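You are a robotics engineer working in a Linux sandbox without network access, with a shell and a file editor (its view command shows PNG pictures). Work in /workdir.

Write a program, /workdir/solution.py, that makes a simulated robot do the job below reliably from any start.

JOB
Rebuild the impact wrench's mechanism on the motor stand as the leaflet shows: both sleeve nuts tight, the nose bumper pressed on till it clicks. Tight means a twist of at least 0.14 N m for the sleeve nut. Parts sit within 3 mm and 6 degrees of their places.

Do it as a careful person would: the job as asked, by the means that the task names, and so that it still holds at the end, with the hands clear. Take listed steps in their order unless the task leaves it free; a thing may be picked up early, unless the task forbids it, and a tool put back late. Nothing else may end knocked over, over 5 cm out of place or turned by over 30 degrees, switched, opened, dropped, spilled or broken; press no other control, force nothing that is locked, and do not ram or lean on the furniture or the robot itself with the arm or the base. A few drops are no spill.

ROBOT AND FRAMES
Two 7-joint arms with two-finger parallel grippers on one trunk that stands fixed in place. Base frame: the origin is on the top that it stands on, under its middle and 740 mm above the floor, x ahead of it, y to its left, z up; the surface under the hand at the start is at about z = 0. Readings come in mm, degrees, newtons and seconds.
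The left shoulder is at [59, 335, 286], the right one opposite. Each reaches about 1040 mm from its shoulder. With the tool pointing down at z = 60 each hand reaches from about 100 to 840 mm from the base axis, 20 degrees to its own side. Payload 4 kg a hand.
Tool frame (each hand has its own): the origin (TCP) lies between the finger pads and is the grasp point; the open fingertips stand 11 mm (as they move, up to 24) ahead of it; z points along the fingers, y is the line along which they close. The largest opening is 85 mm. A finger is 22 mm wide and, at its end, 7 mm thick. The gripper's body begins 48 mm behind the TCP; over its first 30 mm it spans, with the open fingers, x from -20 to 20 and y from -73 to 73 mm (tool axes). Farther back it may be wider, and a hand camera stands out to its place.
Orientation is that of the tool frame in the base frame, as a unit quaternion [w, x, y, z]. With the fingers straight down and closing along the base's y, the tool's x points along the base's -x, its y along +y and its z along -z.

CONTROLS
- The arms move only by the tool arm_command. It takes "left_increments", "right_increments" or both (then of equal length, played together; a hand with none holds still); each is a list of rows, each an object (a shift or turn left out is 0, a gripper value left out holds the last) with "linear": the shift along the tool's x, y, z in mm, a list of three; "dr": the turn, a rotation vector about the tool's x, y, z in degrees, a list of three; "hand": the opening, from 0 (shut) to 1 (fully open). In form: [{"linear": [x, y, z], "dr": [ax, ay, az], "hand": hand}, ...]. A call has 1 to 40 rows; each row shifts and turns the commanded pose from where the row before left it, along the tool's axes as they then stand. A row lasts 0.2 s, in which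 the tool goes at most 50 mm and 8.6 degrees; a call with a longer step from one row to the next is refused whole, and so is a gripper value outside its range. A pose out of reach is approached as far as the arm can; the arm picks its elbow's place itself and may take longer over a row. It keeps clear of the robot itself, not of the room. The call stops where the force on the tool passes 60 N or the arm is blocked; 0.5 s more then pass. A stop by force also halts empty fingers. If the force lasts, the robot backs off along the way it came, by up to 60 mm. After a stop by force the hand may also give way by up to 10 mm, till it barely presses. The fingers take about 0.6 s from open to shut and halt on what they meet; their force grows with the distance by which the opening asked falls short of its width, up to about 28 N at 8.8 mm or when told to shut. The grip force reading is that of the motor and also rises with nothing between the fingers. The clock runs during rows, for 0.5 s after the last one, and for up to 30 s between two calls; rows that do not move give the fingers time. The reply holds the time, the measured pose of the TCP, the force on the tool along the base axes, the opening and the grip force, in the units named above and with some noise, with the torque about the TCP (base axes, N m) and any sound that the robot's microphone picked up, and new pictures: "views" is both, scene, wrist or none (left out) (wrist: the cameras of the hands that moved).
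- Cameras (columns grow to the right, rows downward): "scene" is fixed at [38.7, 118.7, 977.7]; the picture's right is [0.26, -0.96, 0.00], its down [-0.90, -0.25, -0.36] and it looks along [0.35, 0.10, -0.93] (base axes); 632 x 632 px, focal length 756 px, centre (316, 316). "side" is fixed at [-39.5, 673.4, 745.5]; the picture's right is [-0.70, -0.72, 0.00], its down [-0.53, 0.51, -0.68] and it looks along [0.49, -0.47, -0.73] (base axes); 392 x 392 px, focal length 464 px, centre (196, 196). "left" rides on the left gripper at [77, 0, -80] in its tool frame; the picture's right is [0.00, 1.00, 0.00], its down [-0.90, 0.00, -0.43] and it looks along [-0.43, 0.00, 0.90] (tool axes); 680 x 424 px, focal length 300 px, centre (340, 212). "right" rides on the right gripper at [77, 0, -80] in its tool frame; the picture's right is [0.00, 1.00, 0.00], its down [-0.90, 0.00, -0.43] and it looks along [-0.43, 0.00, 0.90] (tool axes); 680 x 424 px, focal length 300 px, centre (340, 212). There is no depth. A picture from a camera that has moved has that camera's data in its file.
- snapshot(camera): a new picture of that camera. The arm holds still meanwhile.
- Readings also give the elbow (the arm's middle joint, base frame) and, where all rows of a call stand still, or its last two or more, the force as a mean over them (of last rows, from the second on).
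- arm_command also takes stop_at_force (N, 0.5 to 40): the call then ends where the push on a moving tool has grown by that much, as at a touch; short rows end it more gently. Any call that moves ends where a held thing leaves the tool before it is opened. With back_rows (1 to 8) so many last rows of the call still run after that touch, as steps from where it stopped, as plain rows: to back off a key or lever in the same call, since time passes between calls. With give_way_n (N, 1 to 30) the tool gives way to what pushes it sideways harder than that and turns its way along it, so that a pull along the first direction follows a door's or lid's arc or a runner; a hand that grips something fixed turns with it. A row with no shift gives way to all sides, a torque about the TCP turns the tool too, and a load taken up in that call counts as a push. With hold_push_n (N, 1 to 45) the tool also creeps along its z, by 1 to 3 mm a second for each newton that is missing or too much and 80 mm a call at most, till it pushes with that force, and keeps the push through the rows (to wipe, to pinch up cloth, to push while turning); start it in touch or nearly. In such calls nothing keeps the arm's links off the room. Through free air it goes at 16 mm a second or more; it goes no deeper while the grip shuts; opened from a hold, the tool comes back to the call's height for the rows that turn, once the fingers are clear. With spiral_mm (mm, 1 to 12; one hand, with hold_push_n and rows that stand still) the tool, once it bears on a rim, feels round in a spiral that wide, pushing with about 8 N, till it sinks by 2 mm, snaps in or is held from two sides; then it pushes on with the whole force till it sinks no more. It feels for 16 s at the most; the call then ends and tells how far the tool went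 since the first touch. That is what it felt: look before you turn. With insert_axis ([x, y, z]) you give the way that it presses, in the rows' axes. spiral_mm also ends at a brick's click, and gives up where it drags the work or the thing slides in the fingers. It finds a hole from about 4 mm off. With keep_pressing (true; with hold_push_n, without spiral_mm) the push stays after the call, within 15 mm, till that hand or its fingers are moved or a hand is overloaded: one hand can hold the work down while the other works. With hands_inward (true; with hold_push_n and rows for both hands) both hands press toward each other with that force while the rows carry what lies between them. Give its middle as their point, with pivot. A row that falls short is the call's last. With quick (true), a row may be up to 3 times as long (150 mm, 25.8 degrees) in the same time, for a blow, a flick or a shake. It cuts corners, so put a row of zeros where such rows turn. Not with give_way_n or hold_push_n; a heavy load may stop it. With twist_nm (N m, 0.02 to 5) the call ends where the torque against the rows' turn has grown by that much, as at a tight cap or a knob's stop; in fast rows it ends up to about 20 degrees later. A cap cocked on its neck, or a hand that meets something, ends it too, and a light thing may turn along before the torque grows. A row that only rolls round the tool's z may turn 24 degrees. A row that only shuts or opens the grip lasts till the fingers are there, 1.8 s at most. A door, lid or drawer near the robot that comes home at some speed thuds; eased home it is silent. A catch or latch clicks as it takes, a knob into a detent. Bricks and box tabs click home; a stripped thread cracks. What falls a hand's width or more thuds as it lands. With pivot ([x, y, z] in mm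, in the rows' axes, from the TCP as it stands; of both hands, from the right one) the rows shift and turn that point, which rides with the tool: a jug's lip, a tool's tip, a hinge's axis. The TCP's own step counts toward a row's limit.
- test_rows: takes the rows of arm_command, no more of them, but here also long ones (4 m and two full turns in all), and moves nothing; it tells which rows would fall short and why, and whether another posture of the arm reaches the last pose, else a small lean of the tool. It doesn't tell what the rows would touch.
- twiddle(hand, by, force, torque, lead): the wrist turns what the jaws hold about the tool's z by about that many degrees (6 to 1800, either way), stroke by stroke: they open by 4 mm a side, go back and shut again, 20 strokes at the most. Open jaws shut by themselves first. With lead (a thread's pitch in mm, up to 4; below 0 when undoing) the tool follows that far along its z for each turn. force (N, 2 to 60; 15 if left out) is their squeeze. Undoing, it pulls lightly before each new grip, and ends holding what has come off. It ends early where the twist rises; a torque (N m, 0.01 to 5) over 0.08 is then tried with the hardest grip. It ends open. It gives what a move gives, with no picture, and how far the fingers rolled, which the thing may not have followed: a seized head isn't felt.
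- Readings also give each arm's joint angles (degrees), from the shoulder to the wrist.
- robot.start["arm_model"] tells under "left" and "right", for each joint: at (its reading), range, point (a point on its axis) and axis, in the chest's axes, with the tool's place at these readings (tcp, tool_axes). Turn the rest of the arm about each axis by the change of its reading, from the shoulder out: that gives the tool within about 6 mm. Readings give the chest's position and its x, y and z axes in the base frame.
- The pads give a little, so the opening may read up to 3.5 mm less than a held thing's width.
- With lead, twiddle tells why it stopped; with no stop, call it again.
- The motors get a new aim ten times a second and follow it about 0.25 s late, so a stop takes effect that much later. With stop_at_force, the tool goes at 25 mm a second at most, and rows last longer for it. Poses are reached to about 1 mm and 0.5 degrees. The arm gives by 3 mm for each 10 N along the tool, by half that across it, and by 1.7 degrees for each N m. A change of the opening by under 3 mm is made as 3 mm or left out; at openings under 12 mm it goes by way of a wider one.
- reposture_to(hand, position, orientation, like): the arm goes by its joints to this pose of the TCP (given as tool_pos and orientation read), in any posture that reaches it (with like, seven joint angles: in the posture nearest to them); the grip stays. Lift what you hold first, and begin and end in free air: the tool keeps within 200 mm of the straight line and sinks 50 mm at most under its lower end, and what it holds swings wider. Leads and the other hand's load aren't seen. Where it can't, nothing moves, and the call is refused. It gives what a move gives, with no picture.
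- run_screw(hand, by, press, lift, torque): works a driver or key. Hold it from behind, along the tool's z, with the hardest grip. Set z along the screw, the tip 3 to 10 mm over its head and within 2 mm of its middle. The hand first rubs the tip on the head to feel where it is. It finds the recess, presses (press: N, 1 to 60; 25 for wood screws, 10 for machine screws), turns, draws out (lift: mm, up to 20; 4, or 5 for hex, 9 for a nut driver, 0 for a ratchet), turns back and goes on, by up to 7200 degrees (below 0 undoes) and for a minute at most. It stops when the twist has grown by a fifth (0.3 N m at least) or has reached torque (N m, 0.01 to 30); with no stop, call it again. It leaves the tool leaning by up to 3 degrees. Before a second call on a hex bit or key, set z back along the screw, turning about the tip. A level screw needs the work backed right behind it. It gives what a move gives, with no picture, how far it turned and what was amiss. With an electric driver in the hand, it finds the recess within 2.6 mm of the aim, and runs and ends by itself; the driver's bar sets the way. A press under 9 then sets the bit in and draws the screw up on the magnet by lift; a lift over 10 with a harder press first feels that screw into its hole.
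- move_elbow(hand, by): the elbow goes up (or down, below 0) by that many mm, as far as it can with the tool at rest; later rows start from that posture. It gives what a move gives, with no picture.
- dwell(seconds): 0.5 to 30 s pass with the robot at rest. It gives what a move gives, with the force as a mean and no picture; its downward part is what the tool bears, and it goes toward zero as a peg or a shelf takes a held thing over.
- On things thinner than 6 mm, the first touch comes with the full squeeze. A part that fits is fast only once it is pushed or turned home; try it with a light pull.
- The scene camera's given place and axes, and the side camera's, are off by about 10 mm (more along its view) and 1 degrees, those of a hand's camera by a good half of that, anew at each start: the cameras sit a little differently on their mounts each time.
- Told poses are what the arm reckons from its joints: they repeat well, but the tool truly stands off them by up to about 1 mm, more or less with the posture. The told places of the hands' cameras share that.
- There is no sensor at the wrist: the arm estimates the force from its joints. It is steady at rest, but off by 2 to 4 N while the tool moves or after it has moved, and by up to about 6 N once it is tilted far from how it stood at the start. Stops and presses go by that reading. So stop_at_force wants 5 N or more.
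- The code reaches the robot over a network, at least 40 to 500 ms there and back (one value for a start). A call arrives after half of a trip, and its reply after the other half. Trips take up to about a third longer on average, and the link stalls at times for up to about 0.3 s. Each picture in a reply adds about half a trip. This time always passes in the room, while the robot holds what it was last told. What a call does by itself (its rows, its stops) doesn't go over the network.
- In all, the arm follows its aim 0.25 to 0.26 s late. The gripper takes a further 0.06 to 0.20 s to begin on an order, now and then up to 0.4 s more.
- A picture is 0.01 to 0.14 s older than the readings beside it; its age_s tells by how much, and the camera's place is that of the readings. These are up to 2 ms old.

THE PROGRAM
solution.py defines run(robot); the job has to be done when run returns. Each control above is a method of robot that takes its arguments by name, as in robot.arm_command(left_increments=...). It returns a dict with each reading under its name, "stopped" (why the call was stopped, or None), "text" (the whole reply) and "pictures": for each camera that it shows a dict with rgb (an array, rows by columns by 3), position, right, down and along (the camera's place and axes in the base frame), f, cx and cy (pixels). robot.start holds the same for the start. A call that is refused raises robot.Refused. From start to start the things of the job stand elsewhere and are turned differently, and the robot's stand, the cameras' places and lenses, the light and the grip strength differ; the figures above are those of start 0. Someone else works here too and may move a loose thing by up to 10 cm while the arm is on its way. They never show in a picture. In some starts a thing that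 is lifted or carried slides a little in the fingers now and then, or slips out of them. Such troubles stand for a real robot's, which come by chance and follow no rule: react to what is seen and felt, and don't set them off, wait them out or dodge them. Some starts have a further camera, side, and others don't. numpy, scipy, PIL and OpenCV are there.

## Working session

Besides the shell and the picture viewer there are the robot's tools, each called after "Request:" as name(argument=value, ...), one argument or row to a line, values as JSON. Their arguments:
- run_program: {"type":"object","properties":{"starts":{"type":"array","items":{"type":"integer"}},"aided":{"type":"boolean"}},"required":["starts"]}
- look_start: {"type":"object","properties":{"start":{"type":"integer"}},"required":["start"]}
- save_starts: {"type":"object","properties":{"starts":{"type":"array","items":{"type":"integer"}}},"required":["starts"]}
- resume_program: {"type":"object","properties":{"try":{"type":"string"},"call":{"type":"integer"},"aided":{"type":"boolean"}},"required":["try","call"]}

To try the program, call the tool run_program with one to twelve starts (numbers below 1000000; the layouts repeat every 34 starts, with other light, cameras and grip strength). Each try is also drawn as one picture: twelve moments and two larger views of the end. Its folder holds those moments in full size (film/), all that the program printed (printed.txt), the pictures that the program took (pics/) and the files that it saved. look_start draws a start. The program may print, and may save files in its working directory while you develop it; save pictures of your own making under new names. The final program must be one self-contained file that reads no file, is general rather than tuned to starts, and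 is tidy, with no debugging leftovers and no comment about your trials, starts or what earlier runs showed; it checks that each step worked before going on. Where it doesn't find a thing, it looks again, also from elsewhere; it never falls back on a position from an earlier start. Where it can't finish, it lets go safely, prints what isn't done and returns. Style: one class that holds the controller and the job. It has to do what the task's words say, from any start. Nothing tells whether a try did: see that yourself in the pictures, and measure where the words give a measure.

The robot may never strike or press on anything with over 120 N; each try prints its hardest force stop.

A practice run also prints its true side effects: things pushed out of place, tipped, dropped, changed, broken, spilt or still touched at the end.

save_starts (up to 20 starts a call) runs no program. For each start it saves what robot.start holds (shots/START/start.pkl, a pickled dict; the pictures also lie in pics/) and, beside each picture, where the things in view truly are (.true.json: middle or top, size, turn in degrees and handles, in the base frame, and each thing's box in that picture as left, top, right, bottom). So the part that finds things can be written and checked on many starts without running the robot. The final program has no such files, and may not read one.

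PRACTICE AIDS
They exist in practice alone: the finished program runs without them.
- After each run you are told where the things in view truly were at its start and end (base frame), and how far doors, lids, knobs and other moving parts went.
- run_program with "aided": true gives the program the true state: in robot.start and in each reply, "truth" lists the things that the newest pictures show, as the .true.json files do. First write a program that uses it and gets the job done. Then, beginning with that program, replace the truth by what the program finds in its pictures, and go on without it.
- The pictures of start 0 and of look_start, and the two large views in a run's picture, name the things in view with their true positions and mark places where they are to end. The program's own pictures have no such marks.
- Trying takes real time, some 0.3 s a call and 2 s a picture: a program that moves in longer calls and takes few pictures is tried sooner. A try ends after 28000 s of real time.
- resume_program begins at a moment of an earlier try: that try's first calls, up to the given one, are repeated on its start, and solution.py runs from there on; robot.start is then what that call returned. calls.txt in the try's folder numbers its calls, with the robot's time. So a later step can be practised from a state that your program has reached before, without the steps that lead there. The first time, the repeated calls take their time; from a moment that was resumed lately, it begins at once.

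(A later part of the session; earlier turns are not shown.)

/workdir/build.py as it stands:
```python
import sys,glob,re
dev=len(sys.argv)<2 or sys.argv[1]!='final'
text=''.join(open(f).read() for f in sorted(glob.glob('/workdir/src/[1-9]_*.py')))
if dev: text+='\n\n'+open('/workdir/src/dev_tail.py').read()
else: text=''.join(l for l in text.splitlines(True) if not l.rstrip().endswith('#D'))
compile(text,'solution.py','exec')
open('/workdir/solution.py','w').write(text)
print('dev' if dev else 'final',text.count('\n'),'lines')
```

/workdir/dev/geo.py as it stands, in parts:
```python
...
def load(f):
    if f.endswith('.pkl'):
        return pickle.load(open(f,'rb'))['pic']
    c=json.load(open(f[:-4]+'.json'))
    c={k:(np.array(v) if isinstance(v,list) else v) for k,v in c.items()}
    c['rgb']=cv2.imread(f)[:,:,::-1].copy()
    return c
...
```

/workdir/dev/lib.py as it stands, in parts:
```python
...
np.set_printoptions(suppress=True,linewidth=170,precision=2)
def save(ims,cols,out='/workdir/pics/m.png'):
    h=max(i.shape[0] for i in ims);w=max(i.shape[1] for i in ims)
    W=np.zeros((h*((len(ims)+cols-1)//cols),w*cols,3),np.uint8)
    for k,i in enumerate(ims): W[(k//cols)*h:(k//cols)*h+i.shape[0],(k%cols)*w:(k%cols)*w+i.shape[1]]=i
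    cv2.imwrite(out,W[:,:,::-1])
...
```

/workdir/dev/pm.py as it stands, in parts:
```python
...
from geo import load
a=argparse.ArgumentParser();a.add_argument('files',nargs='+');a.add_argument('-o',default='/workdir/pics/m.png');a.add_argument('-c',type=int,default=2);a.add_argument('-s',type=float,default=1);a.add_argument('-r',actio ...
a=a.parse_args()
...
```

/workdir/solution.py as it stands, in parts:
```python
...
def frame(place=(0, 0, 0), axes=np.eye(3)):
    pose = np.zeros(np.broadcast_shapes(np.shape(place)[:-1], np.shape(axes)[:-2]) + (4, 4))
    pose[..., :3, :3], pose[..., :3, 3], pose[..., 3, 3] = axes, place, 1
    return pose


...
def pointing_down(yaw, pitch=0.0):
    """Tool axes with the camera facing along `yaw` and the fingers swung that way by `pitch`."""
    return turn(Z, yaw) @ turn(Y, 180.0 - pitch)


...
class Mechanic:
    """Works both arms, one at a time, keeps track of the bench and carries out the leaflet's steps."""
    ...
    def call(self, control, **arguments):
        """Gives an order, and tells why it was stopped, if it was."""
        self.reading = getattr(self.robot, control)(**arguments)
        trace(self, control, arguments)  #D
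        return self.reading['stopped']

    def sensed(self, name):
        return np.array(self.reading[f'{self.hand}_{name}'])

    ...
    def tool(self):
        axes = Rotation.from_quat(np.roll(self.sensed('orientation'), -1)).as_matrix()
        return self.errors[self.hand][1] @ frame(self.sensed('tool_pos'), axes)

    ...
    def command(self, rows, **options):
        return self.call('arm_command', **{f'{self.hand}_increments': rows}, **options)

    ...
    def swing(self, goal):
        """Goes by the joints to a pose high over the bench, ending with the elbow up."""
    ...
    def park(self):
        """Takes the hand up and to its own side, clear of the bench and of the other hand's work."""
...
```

```bash
cd /workdir; grep -v "reposture\|reposte\|repostu" runs/011_start9/log.txt | grep -v "^  look" | cut -c1-210 | head -90; grep "^  look" runs/011_start9/log.txt | tr '\n' ' ' | cut -c1-1200
cat > dev/sh.py <<'E'
import sys,pickle,glob,numpy as np,cv2,argparse
a=argparse.ArgumentParser();a.add_argument('run');a.add_argument('pats',nargs='+');a.add_argument('-c',type=int,default=4);a.add_argument('-s',type=int,default=340);a.add_argument('-f',action='store_true');a.add_argument('-n',action='store_true');a.add_argument('-p',type=float,default=1.3)
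a=a.parse_args()
d=glob.glob(f'/workdir/runs/{a.run}*')[0]
ims=[]
for p in a.pats:
  for f in sorted(glob.glob(f'{d}/*{p}*.pk')):
    D=pickle.load(open(f,'rb'))
    for D in ([dict(view=v,edges=[]) for v in D] if isinstance(D,list) else [D]):
        im=D['view']['rgb']; E=np.vstack(D['edges']) if D['edges'] else np.zeros((0,2))
        if a.f or len(E)<3: s=a.s/680; M=np.array([[s,0,0],[0,s,0.]]); size=(a.s,int(424*s))
        else:
            c=(E.min(0)+E.max(0))/2; h=max((E.max(0)-E.min(0)).max()/2*a.p,30); s=a.s/2/h; M=np.array([[s,0,a.s/2-s*c[0]],[0,s,a.s/2-s*c[1]]]); size=(a.s,a.s)
        im=(255*(cv2.warpAffine(im,M,size,flags=cv2.INTER_CUBIC)/255.)**.7).astype(np.uint8)
        if not a.n:
            for u in E@M[:,:2].T+M[:,2]: cv2.circle(im,(int(round(u[0])),int(round(u[1]))),1 if a.s>300 else 0,(0,255,0),-1)
        cv2.putText(im,f.split('/')[-1][:-3],(3,14),0,.45,(255,255,0),1); ims.append(im)
h=max(i.shape[0] for i in ims);w=max(i.shape[1] for i in ims); c=min(a.c,len(ims))
W=np.zeros((h*((len(ims)+c-1)//c),w*c,3),np.uint8)
for k,i in enumerate(ims): W[(k//c)*h:(k//c)*h+i.shape[0],(k%c)*w:(k%c)*w+i.shape[1]]=i
cv2.imwrite('/workdir/pics/m.png',W[:,:,::-1])
E
python3 dev/sh.py 011 002 003 004 005 006 007 008 009
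```

```text
   > 0.8 l arm_com 1  [469.9, 270.9, 300.6] F [-0.4, -0.8, -1.1] Tz -0.23 w 85.1 0.0 j [-25, 22, -48, 89, 16, 77, 156]  
  err [ 0.1 -0.4  0.6] [ 0.   -0.11  0.  ]
   > 48.4 r arm_com 2  [330.0, -289.7, 300.2] F [1.6, -0.3, -0.8] Tz -0.03 w 85.1 0.0 j [2, -3, 6, 112, -12, 73, 104]  
  err [0.3 0.5 0.2] [-0.07 -0.09  0.08]
calibration 5209 -0.64 [-1.32 -1.87  4.08  1.21  0.45 -4.84  0.95 -1.02  0.24] [ 5.09  4.92  9.56  2.95 -2.71  4.97 -0.97  1.01 -0.26]
board [365.6  -36.99  -0.  ] 0.53
leaflet [166.  -4.   0.]
found spring seat [161.1 151.4   6.5] 0 1.46
found ring gear [349.5  82.5  18. ] 0 1.3
pins [0.73 0.01]
found motor stand [380.4 -36.1  55.4] 0 1.29
found hammer spring [ 483.5 -105.2   22.4] 0 1.28
found sleeve nut [ 357.2 -245.8   55. ] 0 1.28
found cam shaft [329.6 191.5  43. ] 0 1.21
found sleeve nut [ 357.2 -176.    55. ] 0 1.2
found bronze bushing [ 301.6 -388.8   17.5] 0 1.15
found sun gear [212.9 125.8   5.9] 0 1.1
found planet gear [374.6 242.8  18. ] 0 1.08
found planet gear [254.7 235.6  18. ] 0 1.07
found planet gear [326.9 303.6  18. ] 0 1.06
found nose bumper [ 123.  -107.7    6.2] 0 1.04
found hammer case [ 444.8 -225.9   60. ] 0 1.03
found anvil [ 354.2 -365.6   36.5] 0 0.99
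found impact hammer [462.8 140.3  26.5] 0 0.97

===== sun gear
plan sun gear left [180.  12.   6.   8.   3.] 7.9 8 7.1
   > 126.0 l arm_com 1  [329.8, 290.1, 240.3] F [-0.4, -1.3, -0.7] Tz -0.12 w 23.7 0.1 j [-1, 1, 4, 120, -14, 62, 107]  
travel [224.   125.66  89.15] 240 False
   > 129.5 l arm_com 14  [223.1, 126.3, 239.9] F [1.0, -0.5, 0.1] Tz -0.19 w 23.7 0.1 j [25, 6, -18, 116, -6, 68, -40]  
  err [ 0.05 -0.38 -0.4 ] [ 0.25 -0.07 -0.17]
   > 130.5 l move_el 0 {'by': 100} [223.3, 126.7, 239.8] F [0.8, -0.6, 0.0] Tz -0.19 w 23.7 0.1 j [25, 6, -18, 116, -7, 68, -39]  
   > 132.7 l arm_com 8  [223.5, 126.5, 89.5] F [0.1, -0.5, 1.1] Tz -0.04 w 23.7 0.0 j [26, 25, -20, 130, 0, 36, -44]  
  err [ 0.45 -0.18 -0.05] [0.05 0.05 0.2 ]
sight sun gear [ 0.43 -0.1   0.  ] 0.88
  pic 002_sight
   > 134.3 l arm_com 3  [215.1, 126.5, 52.3] F [-0.7, -1.4, 0.0] Tz -0.09 w 23.7 0.1 j [29, 30, -18, 133, 1, 27, -46]  
  err [-0.48 -0.19 -0.08] [0.06 0.05 0.16]
   > 136.6 l arm_com 8 {'stop_at_force': 7} [211.3, 126.1, 31.1] F [-0.8, -2.5, 0.0] Tz -0.2 w 23.7 0.1 j [31, 34, -16, 134, 2, 22, -46]  
  err [ 0.29 -0.65  0.24] [0.06 0.05 0.16]
   > 137.5 l arm_com 1  [211.0, 127.8, 30.9] F [-0.6, -2.6, 0.3] Tz -0.14 w 23.7 0.1 j [31, 34, -16, 134, 2, 21, -46]  
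  err [-0.01  1.05  0.04] [-0.22 -0.06 -0.28]
   > 138.3 l arm_com 1  [210.9, 126.1, 30.8] F [-0.3, -0.8, 0.0] Tz -0.05 w 23.7 0.1 j [31, 34, -16, 134, 2, 21, -46]  
  err [-0.11 -0.65 -0.06] [-0.06 -0.07  0.17]
   > 139.2 l arm_com 1  [211.2, 126.3, 30.9] F [-0.2, -0.8, -0.2] Tz -0.05 w 23.7 0.1 j [31, 34, -16, 134, 2, 21, -46]  
  err [ 0.19 -0.45  0.04] [-0.16 -0.06  0.29]
   > 140.1 l arm_com 1  [210.9, 127.2, 30.6] F [0.1, -1.8, -0.7] Tz -0.16 w 23.7 0.1 j [31, 34, -16, 134, 2, 22, -46]  
  err [-0.11  0.45 -0.26] [ 0.25  0.06 -0.21]
   > 141.3 l arm_com 1  [210.9, 127.3, 30.6] F [0.3, -1.9, -0.7] Tz -0.17 w 12.0 23.7 j [31, 34, -16, 134, 2, 22, -46]  
in hand [ 7.55  0.17 29.28] [-0.21  0.16 -0.  ] 0.43 loose [-0.11  0.15 -0.32] [ 0.05 -0.76 -0.22] 0.45
  pic 003_hand
   > 142.9 l arm_com 3  [211.4, 126.9, 51.0] F [-0.4, 0.0, -0.9] Tz -0.07 w 12.0 23.2 j [30, 31, -17, 133, 1, 26, -46]  
  err [ 0.5 -0.4  0.4] [0. 0. 0.]
placing 50 -0.7
travel [379.45 -35.25 160.15] 160 False
   > 144.7 l arm_com 4  [211.3, 126.8, 160.5] F [-0.3, -1.2, -1.2] Tz -0.2 w 11.5 23.7 j [25, 14, -21, 125, -4, 51, -42]  
  err [-0.1  -0.1  -0.05] [-0.   -0.11 -0.  ]
   > 146.7 l arm_com 7  [378.5, -34.6, 159.8] F [-1.9, -0.6, 0.5] Tz -0.27 w 11.5 23.5 j [35, 42, -24, 77, 13, 75, -19]  
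  err [ 0.01 -0.37 -0.75] [-0.05 -0.09 -0.15]
   > 147.9 l move_el 0 {'by': 100} [377.7, -34.3, 160.0] F [-1.3, -1.6, 0.8] Tz -0.26 w 11.5 23.5 j [38, 41, -18, 78, 10, 75, -16]  
   > 149.2 l arm_com 3  [378.5, -34.4, 138.7] F [0.3, -0.5, 0.2] Tz -0.22 w 11.5 23.9 j [38, 43, -18, 79, 10, 72, -16]  
  err [ 0.01 -0.17  0.15] [-0.15 -0.06  0.01]
in hand [ 7.8   0.24 29.28] [0.25 0.07 0.  ] 0.5 loose [-0.29  0.02  0.42] [ 0.14 -1.25 -0.32] 0.56
  pic 004_hand
stand [380.86 -36.09  11.94] [ 0.48  0.02 -0.  ] -89.97 0.48
  pic 005_stand
   > 150.5 l arm_com 1 {'stop_at_force': 7} [379.6, -34.1, 135.4] F [0.0, -1.4, 0.6] Tz -0.19 w 11.5 23.3 j [38, 43, -17, 79, 10, 71, -16]  
  err [ 0.75 -0.12 -0.21] [-0.01 -0.13  0.12]
   > 151.4 l arm_com 1  [378.5, -33.4, 133.4] F [-0.4, -1.3, 1.1] Tz -0.22 w 11.5 23.8 j [38, 44, -17, 79, 10, 72, -16]  
  err [-0.35  0.58  0.29] [0.23 0.53 0.1 ]
   > 152.2 l arm_com 1  [378.5, -34.4, 133.6] F [-0.2, -1.1, 0.4] Tz -0.16 w 11.5 23.8 j [38, 43, -17, 79, 10, 71, -16]  
  err [-0.35 -0.42  0.49] [-0.12 -0.09  0.13]
   > 153.1 l arm_com 1  [379.7, -34.2, 132.6] F [-0.7, -1.5, 0.3] Tz -0.23 w 11.5 24.1 j [38, 43, -17, 79, 10, 71, -16]  
  err [ 0.85 -0.22 -0.51] [-0.06 -0.08 -0.5 ]
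   > 154.0 l arm_com 1  [378.6, -33.4, 133.6] F [0.5, -1.9, 0.3] Tz -0.21 w 11.5 23.8 j [38, 43, -17, 80, 10, 71, -16]  
  err [-0.25  0.58  0.49] [-0.12 -0.09  0.13]
   > 155.7 l arm_com 5 {'stop_at_force': 6} [378.4, -33.9, 126.6] F [-0.5, -1.1, 1.2] Tz -0.16 w 11.5 23.9 j [38, 44, -17, 79, 10, 71, -16]  
  err [-0.45  0.08 -0.01] [0.43 0.09 0.06]
   > 156.5 l arm_com 1  [378.9, -34.6, 125.5] F [-0.2, -0.4, -0.1] Tz -0.07 w 11.5 24.4 j [38, 44, -17, 80, 10, 70, -16]  
  err [ 0.05 -0.62 -0.61] [-0.12 -0.09  0.13]
   > 157.4 l arm_com 1  [378.6, -33.6, 126.4] F [-0.4, -1.1, -0.6] Tz -0.15 w 11.5 23.8 j [38, 44, -17, 80, 10, 70, -16]  
  err [-0.25  0.38  0.29] [-0.12 -0.09  0.13]
   > 159.4 l arm_com 5 {'stop_at_force': 6} [379.2, -34.7, 122.9] F [0.1, -0.1, 0.8] Tz -0.08 w 11.5 24.2 j [38, 44, -17, 80, 10, 70, -16] stopped in row 5 (left hand): the force on the tool changed by as much 
down at 10.3
  pic 006_stuck
   > 169.5 l arm_com 3 {'hold_push_n': 8, 'spiral_mm': 3} [380.5, -34.2, 119.7] F [-0.3, -1.6, 0.5] Tz -0.11 w 11.2 23.7 j [37, 45, -18, 79, 10, 70, -12] stopped in row 3 (left hand): it sank and bears again, o
spiral 7.1 clock: 169.5
left_tool_pos: [380.5, -34.2, 119.7]
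left_orientation: [-0.03, 0.922, -0.372, -0.105]
left_ft_force: [-0.3, -1.6, 0.5]
  look [-0.32  0.08  0.08]   look [-0.38  0.23 -0.09]   look [-0.23 -0.08 -0.02]   look [0.1  0.4  0.01]   look [0.17 0.22 0.14]   look [ 0.16 -0.43 -0.04]   look [ 0.31 -0.2  -0.2 ]   look [ 0.02 -0.13 -0.31]   look [-0.03  0.32  0.31]   look [-0.18  0.15  0.04]   look [ 0.08  0.45 -0.18]   look [ 0.13  0.41 -0.29]   look [-0.16  0.64  0.41]   look [-0.33  0.63  0.93]   look [0.13 0.78 0.53]   look [-0.72  0.33  0.45]   look [-0.87 -0.58  0.57]   look [-0.2  -0.67  0.54]   look [-0.41 -0.75  0.63]   look [-0.85 -0.2   0.87]   look [-0.28 -0.    1.09]   look [-0.53  0.67  0.44]   look [-1.06  0.04  0.56]   look [-0.63  0.08  0.75]   look [-0.1  -0.64  0.62]   look [-0.27 -0.61  0.64]   look [-0.63 -0.78  0.84]   look [-0.6  -0.43  0.82]   look [-0.54 -0.6   1.24]   look [-0.45 -0.42  0.7 ] 
```

View /workdir/pics/m.png

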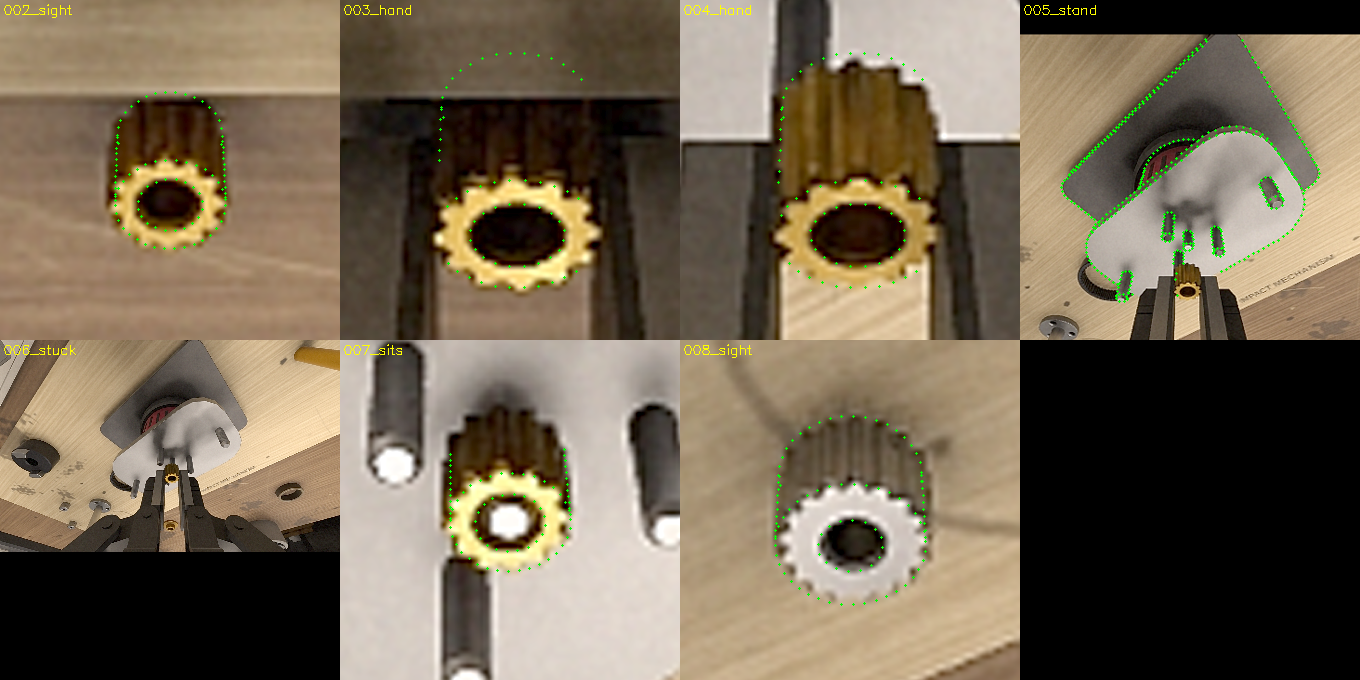

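```bash
cd /workdir; cat > dev/x1.py <<'E'

def run(robot):
    j=Mechanic(robot); j.hand='right'; j.park(); j.hand='left'
    def rd(tag):
        t=j.tool(); d=inverse(ref)@t
        print(tag, j.reading['clock'], (t[:3,3]-ref[:3,3]).round(1), Rotation.from_matrix(t[:3,:3]@ref[:3,:3].T).as_rotvec(degrees=True).round(1), j.sensed('joint angles'), j.sensed('ft_force'), file=open('x.txt','a'))
    ref=frame([380,60,200],pointing_down(0)); j.swing(ref); rd('swing')
    for k in range(12): j.call('dwell',seconds=.5); rd('dwell')
    for k in range(3): j.call('dwell',seconds=4); rd('dwell4')
    for k in range(8): j.command([{'linear':[0,.3,0]}]); rd('y+.3')
    for k in range(8): j.command([{'linear':[0,-.3,0]}]); rd('y-.3')
    for k in range(6): j.command([{'linear':[0,0,2]}]*2); rd('z4')
    for k in range(4): j.command([{}]); rd('zero')
    for k in range(6): j.command([{'linear':[0,0,-2]}]*2); rd('z-4')
    for k in range(6): j.command([{'linear':[0,0,2]}]*2,stop_at_force=6); rd('z4f')
    for k in range(4): j.command([{'linear':[0,0,-40]}]); rd('u'); j.command([{'linear':[0,0,40]}]); rd('d')
E
python3 build.py; cat dev/x1.py >> solution.py
```

```text
dev 1096 lines
```

Request:
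run_program(
  starts=[9],
)

```text
start 9: the program ran to its end; ended at 79 s after 63 calls; force stops 0; side effects: none; picture: runs/012_start9/film.png
truly, at the start (base frame, mm): motor stand middle [381.0, -36.0, 57.0], turned -90.0 degrees; sun gear middle [213.0, 126.0, 6.0], turned 112.0 degrees; planet gear middle [375.0, 243.0, 18.0], turned 112.0 degrees; planet gear middle [327.0, 304.0, 18.0], turned 127.0 degrees; planet gear middle [255.0, 236.0, 18.0], turned -123.0 degrees; ring gear middle [350.0, 83.0, 18.0], turned 96.0 degrees; cam shaft middle [330.0, 192.0, 43.0], turned -122.0 degrees; spring seat middle [161.0, 152.0, 7.0], turned 85.0 degrees; hammer spring middle [484.0, -105.0, 23.0], turned 36.0 degrees; impact hammer middle [464.0, 141.0, 26.0], turned -42.0 degrees; square drive anvil middle [355.0, -366.0, 37.0], turned 24.0 degrees; bronze bushing middle [303.0, -389.0, 18.0], turned 66.0 degrees; hammer case middle [446.0, -226.0, 60.0], turned -90.0 degrees; sleeve nut middle [358.0, -176.0, 55.0], turned -90.0 degrees; sleeve nut middle [358.0, -246.0, 55.0], turned -90.0 degrees; nose bumper middle [123.0, -108.0, 7.0], turned 117.0 degrees
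truly, at the end (base frame, mm): motor stand middle [381.0, -36.0, 57.0], turned -90.0 degrees; sun gear middle [213.0, 126.0, 6.0], turned 112.0 degrees; planet gear middle [375.0, 243.0, 18.0], turned 112.0 degrees; planet gear middle [327.0, 304.0, 18.0], turned 127.0 degrees; planet gear middle [255.0, 236.0, 18.0], turned -123.0 degrees; ring gear middle [350.0, 83.0, 18.0], turned 96.0 degrees; cam shaft middle [330.0, 192.0, 43.0], turned -122.0 degrees; spring seat middle [161.0, 152.0, 7.0], turned 85.0 degrees; hammer spring middle [484.0, -105.0, 23.0], turned 36.0 degrees; impact hammer middle [464.0, 141.0, 26.0], turned -42.0 degrees; square drive anvil middle [355.0, -366.0, 37.0], turned 24.0 degrees; bronze bushing middle [303.0, -389.0, 18.0], turned 66.0 degrees; hammer case middle [446.0, -226.0, 60.0], turned -90.0 degrees; sleeve nut middle [358.0, -176.0, 55.0], turned -90.0 degrees; sleeve nut middle [358.0, -246.0, 55.0], turned -90.0 degrees; nose bumper middle [123.0, -108.0, 7.0], turned 117.0 degrees
```

```bash
cd /workdir; cat runs/012_start9/x.txt | sed 's/  */ /g'
```

```text
swing 7.1 [ 0.5 -0.5 0.3] [-0.1 0. 0.1] [ 39.1 21.4 -1.1 100.9 0.5 57.6 139.5] [ 0.9 -0.4 0.9]
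dwell 8.3 [ 0.3 -0.3 -0.1] [-0. 0. 0.1] [ 39.1 21.4 -1.2 101. 0.5 57.6 139.5] [ 0.8 -0.6 1.1]
dwell 9.5 [ 0.3 -0.3 -0.1] [-0. 0. 0.1] [ 39.1 21.4 -1.2 101. 0.5 57.6 139.5] [ 0.8 -0.6 1.1]
dwell 10.6 [ 0.3 -0.3 -0.1] [-0. 0. 0.1] [ 39.1 21.4 -1.2 101. 0.5 57.6 139.5] [ 0.7 -0.5 1. ]
dwell 11.8 [ 0.3 -0.3 -0.1] [-0. 0. 0.1] [ 39.1 21.4 -1.2 101. 0.5 57.6 139.5] [ 0.7 -0.5 1.2]
dwell 13.0 [ 0.3 -0.3 -0.1] [-0. 0. 0.1] [ 39.1 21.4 -1.2 101. 0.5 57.6 139.5] [ 0.7 -0.7 1. ]
dwell 14.2 [ 0.3 -0.3 -0.1] [-0. 0. 0.1] [ 39.1 21.4 -1.2 101. 0.5 57.6 139.5] [ 0.9 -0.6 1. ]
dwell 15.3 [ 0.3 -0.3 -0.1] [-0. 0. 0.1] [ 39.1 21.4 -1.2 101. 0.5 57.6 139.5] [ 0.7 -0.6 1.1]
dwell 16.5 [ 0.3 -0.3 -0.1] [-0. 0. 0.1] [ 39.1 21.4 -1.2 101. 0.5 57.6 139.5] [ 0.8 -0.7 1. ]
dwell 17.7 [ 0.3 -0.3 -0.1] [-0. 0. 0.1] [ 39.1 21.4 -1.2 101. 0.5 57.6 139.5] [ 0.9 -0.6 1. ]
dwell 18.8 [ 0.3 -0.3 -0.1] [-0. 0. 0.1] [ 39.1 21.4 -1.2 101. 0.5 57.6 139.5] [ 0.8 -0.5 1.1]
dwell 20.0 [ 0.3 -0.3 -0.1] [-0. 0. 0.1] [ 39.1 21.4 -1.2 101. 0.5 57.6 139.5] [ 0.7 -0.5 1.1]
dwell 21.2 [ 0.3 -0.3 -0.1] [-0. 0. 0.1] [ 39.1 21.4 -1.2 101. 0.5 57.6 139.5] [ 0.7 -0.6 1.1]
dwell4 25.8 [ 0.3 -0.3 -0.1] [-0. 0. 0.1] [ 39.1 21.4 -1.2 101. 0.5 57.6 139.5] [ 0.7 -0.6 1. ]
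dwell4 30.5 [ 0.3 -0.3 -0.1] [-0. 0. 0.1] [ 39.1 21.4 -1.2 101. 0.5 57.6 139.5] [ 0.7 -0.6 0.9]
dwell4 35.2 [ 0.3 -0.3 -0.1] [-0. 0. 0.1] [ 39.1 21.4 -1.2 101. 0.5 57.6 139.5] [ 0.7 -0.6 1.2]
y+.3 36.0 [ 0.3 -0.3 -0.1] [-0. 0. 0.1] [ 39.1 21.4 -1.2 101. 0.5 57.6 139.5] [ 0.8 -0.7 1.2]
y+.3 36.9 [-0.3 0.9 -0.3] [-0. 0. 0.1] [ 39. 21.3 -1.2 101.1 0.5 57.5 139.6] [ 0. -1.1 1.3]
y+.3 37.8 [-0.3 0.8 -0.3] [-0. 0. 0.1] [ 39. 21.3 -1.2 101.1 0.5 57.5 139.5] [ 0. -1.1 1.1]
y+.3 38.6 [-0.3 0.8 -0.4] [-0. 0. 0.1] [ 39. 21.3 -1.2 101.1 0.5 57.5 139.5] [-0.1 -0.8 1.1]
y+.3 39.5 [-0.3 0.8 -0.4] [-0. 0. 0.1] [ 39. 21.3 -1.2 101.1 0.5 57.5 139.6] [-0.2 -1.2 1.3]
y+.3 40.4 [-0.4 1.8 -0.5] [-0. 0. 0.1] [ 38.9 21.2 -1.2 101.3 0.5 57.5 139.6] [-0.4 -1.4 0.8]
y+.3 41.3 [-0.4 1.8 -0.6] [-0. 0. 0.1] [ 38.9 21.2 -1.2 101.3 0.5 57.5 139.6] [-0.3 -1.4 0.7]
y+.3 42.1 [-0.4 1.8 -0.6] [-0. 0. 0.1] [ 38.9 21.2 -1.2 101.3 0.5 57.5 139.6] [-0.3 -1.5 0.6]
y-.3 43.0 [-0.4 1.8 -0.6] [-0. 0. 0.1] [ 38.9 21.2 -1.2 101.3 0.5 57.5 139.6] [-0.4 -1.5 0.7]
y-.3 43.9 [-0.4 1.8 -0.6] [-0. 0. 0.1] [ 38.9 21.2 -1.2 101.3 0.5 57.5 139.6] [-0.4 -1.5 0.5]
y-.3 44.7 [-0.4 1.8 -0.6] [-0. 0. 0.1] [ 38.9 21.2 -1.2 101.3 0.5 57.5 139.6] [-0.5 -1.4 0.7]
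y-.3 45.6 [ 0. 1.1 -0.5] [-0. 0. 0.1] [ 39. 21.3 -1.2 101.1 0.5 57.5 139.6] [-0.4 -1.1 0.2]
y-.3 46.5 [ 0. 1.4 -0.3] [-0. 0. 0.1] [ 38.9 21.3 -1.2 101.2 0.5 57.5 139.6] [-0.5 -1.3 0.3]
y-.3 47.4 [ 0.1 0.3 -0.2] [-0. 0. 0.1] [ 39. 21.4 -1.2 101. 0.5 57.6 139.5] [-1.1 -1.9 0.1]
y-.3 48.2 [ 0.1 0.3 -0.2] [-0. 0. 0.1] [ 39. 21.4 -1.2 101. 0.5 57.6 139.5] [-1.1 -2. 0.2]
y-.3 49.1 [ 0.1 0.3 -0.1] [-0. 0. 0.1] [ 39. 21.4 -1.2 101. 0.5 57.6 139.5] [-1.1 -1.8 0. ]
z4 50.2 [-0.4 -0.2 -3.9] [-0. 0. 0.1] [ 39.1 21.7 -1.3 101.4 0.5 57. 139.4] [-0.6 -2. 0.2]
z4 51.2 [ 0. 0.1 -8. ] [-0. 0. 0.1] [ 38.9 22. -1.3 101.8 0.6 56.3 139.4] [-0.6 -1. 1.1]
z4 52.3 [ -0.1 0.3 -11.8] [-0. 0. 0.1] [ 38.9 22.3 -1.4 102.1 0.6 55.6 139.4] [-1.7 -0.4 0.7]
z4 53.4 [ 0. 0.1 -15.6] [-0. 0. 0.1] [ 38.9 22.6 -1.4 102.5 0.6 55. 139.3] [-0.8 -0.8 1.3]
z4 54.5 [ 0.4 0.1 -19.6] [-0. 0. 0.1] [ 38.9 22.9 -1.5 102.8 0.7 54.3 139.3] [-0.9 -0.4 1. ]
z4 55.5 [ 0.1 0. -24.2] [-0. 0.1 0.1] [ 38.8 23.3 -1.5 103.2 0.7 53.6 139.3] [-0.9 -1.8 1.3]
zero 56.4 [ 0.2 -0.1 -23.8] [-0. 0. 0.1] [ 38.8 23.3 -1.5 103.2 0.7 53.5 139.3] [-0.9 -1.8 1.4]
zero 57.3 [ 0.2 -0.1 -23.9] [-0. 0. 0.1] [ 38.8 23.3 -1.5 103.2 0.7 53.5 139.3] [-0.9 -2. 1.5]
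zero 58.3 [ 0.2 -0.1 -23.9] [-0. 0. 0.1] [ 38.8 23.3 -1.5 103.2 0.7 53.5 139.3] [-0.9 -2. 1.5]
zero 59.2 [ 0.2 -0.1 -23.9] [-0. 0. 0.1] [ 38.8 23.3 -1.5 103.2 0.7 53.5 139.3] [-1. -2.1 1.4]
z-4 60.2 [ 0.1 0. -20. ] [-0. 0. 0.1] [ 38.8 22.9 -1.6 102.8 0.7 54.2 139.3] [-0.7 -1.4 0.5]
z-4 61.3 [ 0.3 0.2 -16.1] [-0. 0. 0.1] [ 38.7 22.6 -1.6 102.5 0.7 54.8 139.2] [-0.2 -0.9 -0.3]
z-4 62.4 [ 0.2 0.3 -12. ] [-0. 0. 0.1] [ 38.7 22.3 -1.7 102.2 0.7 55.6 139.2] [-1.1 -1.4 -1. ]
z-4 63.4 [ 0.1 0.5 -8.2] [-0. 0. 0.1] [ 38.6 22. -1.8 101.8 0.8 56.2 139.2] [-1.7 -1.6 -1.5]
z-4 64.5 [ 0.2 -0.1 -3.1] [-0.1 0. 0.1] [ 38.6 21.6 -1.8 101.3 0.8 57. 139.2] [-1.2 -1.9 -1.2]
z-4 65.6 [ 0.2 0.1 -0.1] [-0.1 0. 0.1] [ 38.5 21.4 -1.9 101. 0.8 57.6 139.2] [-0.1 -1. -0.8]
z4f 66.6 [-0.1 0.2 -4.4] [-0. 0.1 0.1] [ 38.5 21.7 -1.9 101.4 0.8 57. 139.1] [-0.7 -1.3 1.2]
z4f 67.7 [ 0.1 0.2 -7.8] [-0. 0. 0.1] [ 38.5 22. -2. 101.7 0.9 56.3 139.1] [-0.3 -0.6 2.1]
z4f 68.8 [ 0.4 0. -12.3] [-0. 0. 0.1] [ 38.4 22.4 -2. 102.1 0.9 55.6 139.1] [-1.1 -1.1 1.2]
z4f 69.9 [ 0.4 -0.1 -16. ] [-0. 0. 0.1] [ 38.4 22.7 -2.1 102.4 0.9 54.9 139. ] [-0.7 -1.6 0.5]
z4f 71.0 [ 0.4 -0.3 -20.1] [-0. 0. 0.1] [ 38.4 23. -2.1 102.7 1. 54.3 139. ] [ 0.2 -0.6 -0.1]
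z4f 72.0 [ -0.2 0.1 -23.9] [-0. 0. 0.1] [ 38.4 23.3 -2.2 103.2 1. 53.6 138.9] [ 0.9 -0.4 0.5]
u 72.9 [-0.3 0.1 16.7] [-0.1 -0.1 0.1] [ 37.9 20.1 -2.8 99.4 1.1 60.4 138.8] [-0.2 -2.1 -2.2]
d 73.8 [ 0.2 0.2 -24.1] [-0. 0.1 0.1] [ 39.1 23.3 -1.1 103.2 0.5 53.6 139.5] [-0.3 -0.9 -0.4]
u 74.6 [-0.1 -0.1 16.3] [-0.1 -0.1 0.1] [ 38.7 20.1 -1.7 99.4 0.7 60.3 139.3] [ 0.4 -1.2 -1.3]
d 75.5 [ 0.2 -0.4 -23.7] [-0. 0.1 0.1] [ 38.4 23.4 -2.2 103. 1. 53.7 138.9] [ 0.6 -0.1 0.4]
u 76.4 [-0.5 -0.1 16.3] [-0.1 -0.1 0.1] [ 37.9 20.2 -2.8 99.4 1.1 60.3 138.8] [-0.9 -0.7 -0.9]
d 77.2 [ -0.2 0. -24.1] [-0. 0.1 0.1] [ 39.2 23.3 -1.1 103.2 0.5 53.6 139.4] [-0.3 -1.3 0.8]
u 78.1 [ 0. 0.6 16.2] [-0.1 -0.1 0.1] [ 38.6 20.1 -1.7 99.5 0.6 60.3 139.4] [-0.6 -0.8 -1.9]
d 79.0 [ 0.5 -0.2 -24.3] [-0. 0. 0.1] [ 38.4 23.4 -2.2 103.1 1.1 53.6 139. ] [ 0.1 -1.8 -0.2]
```

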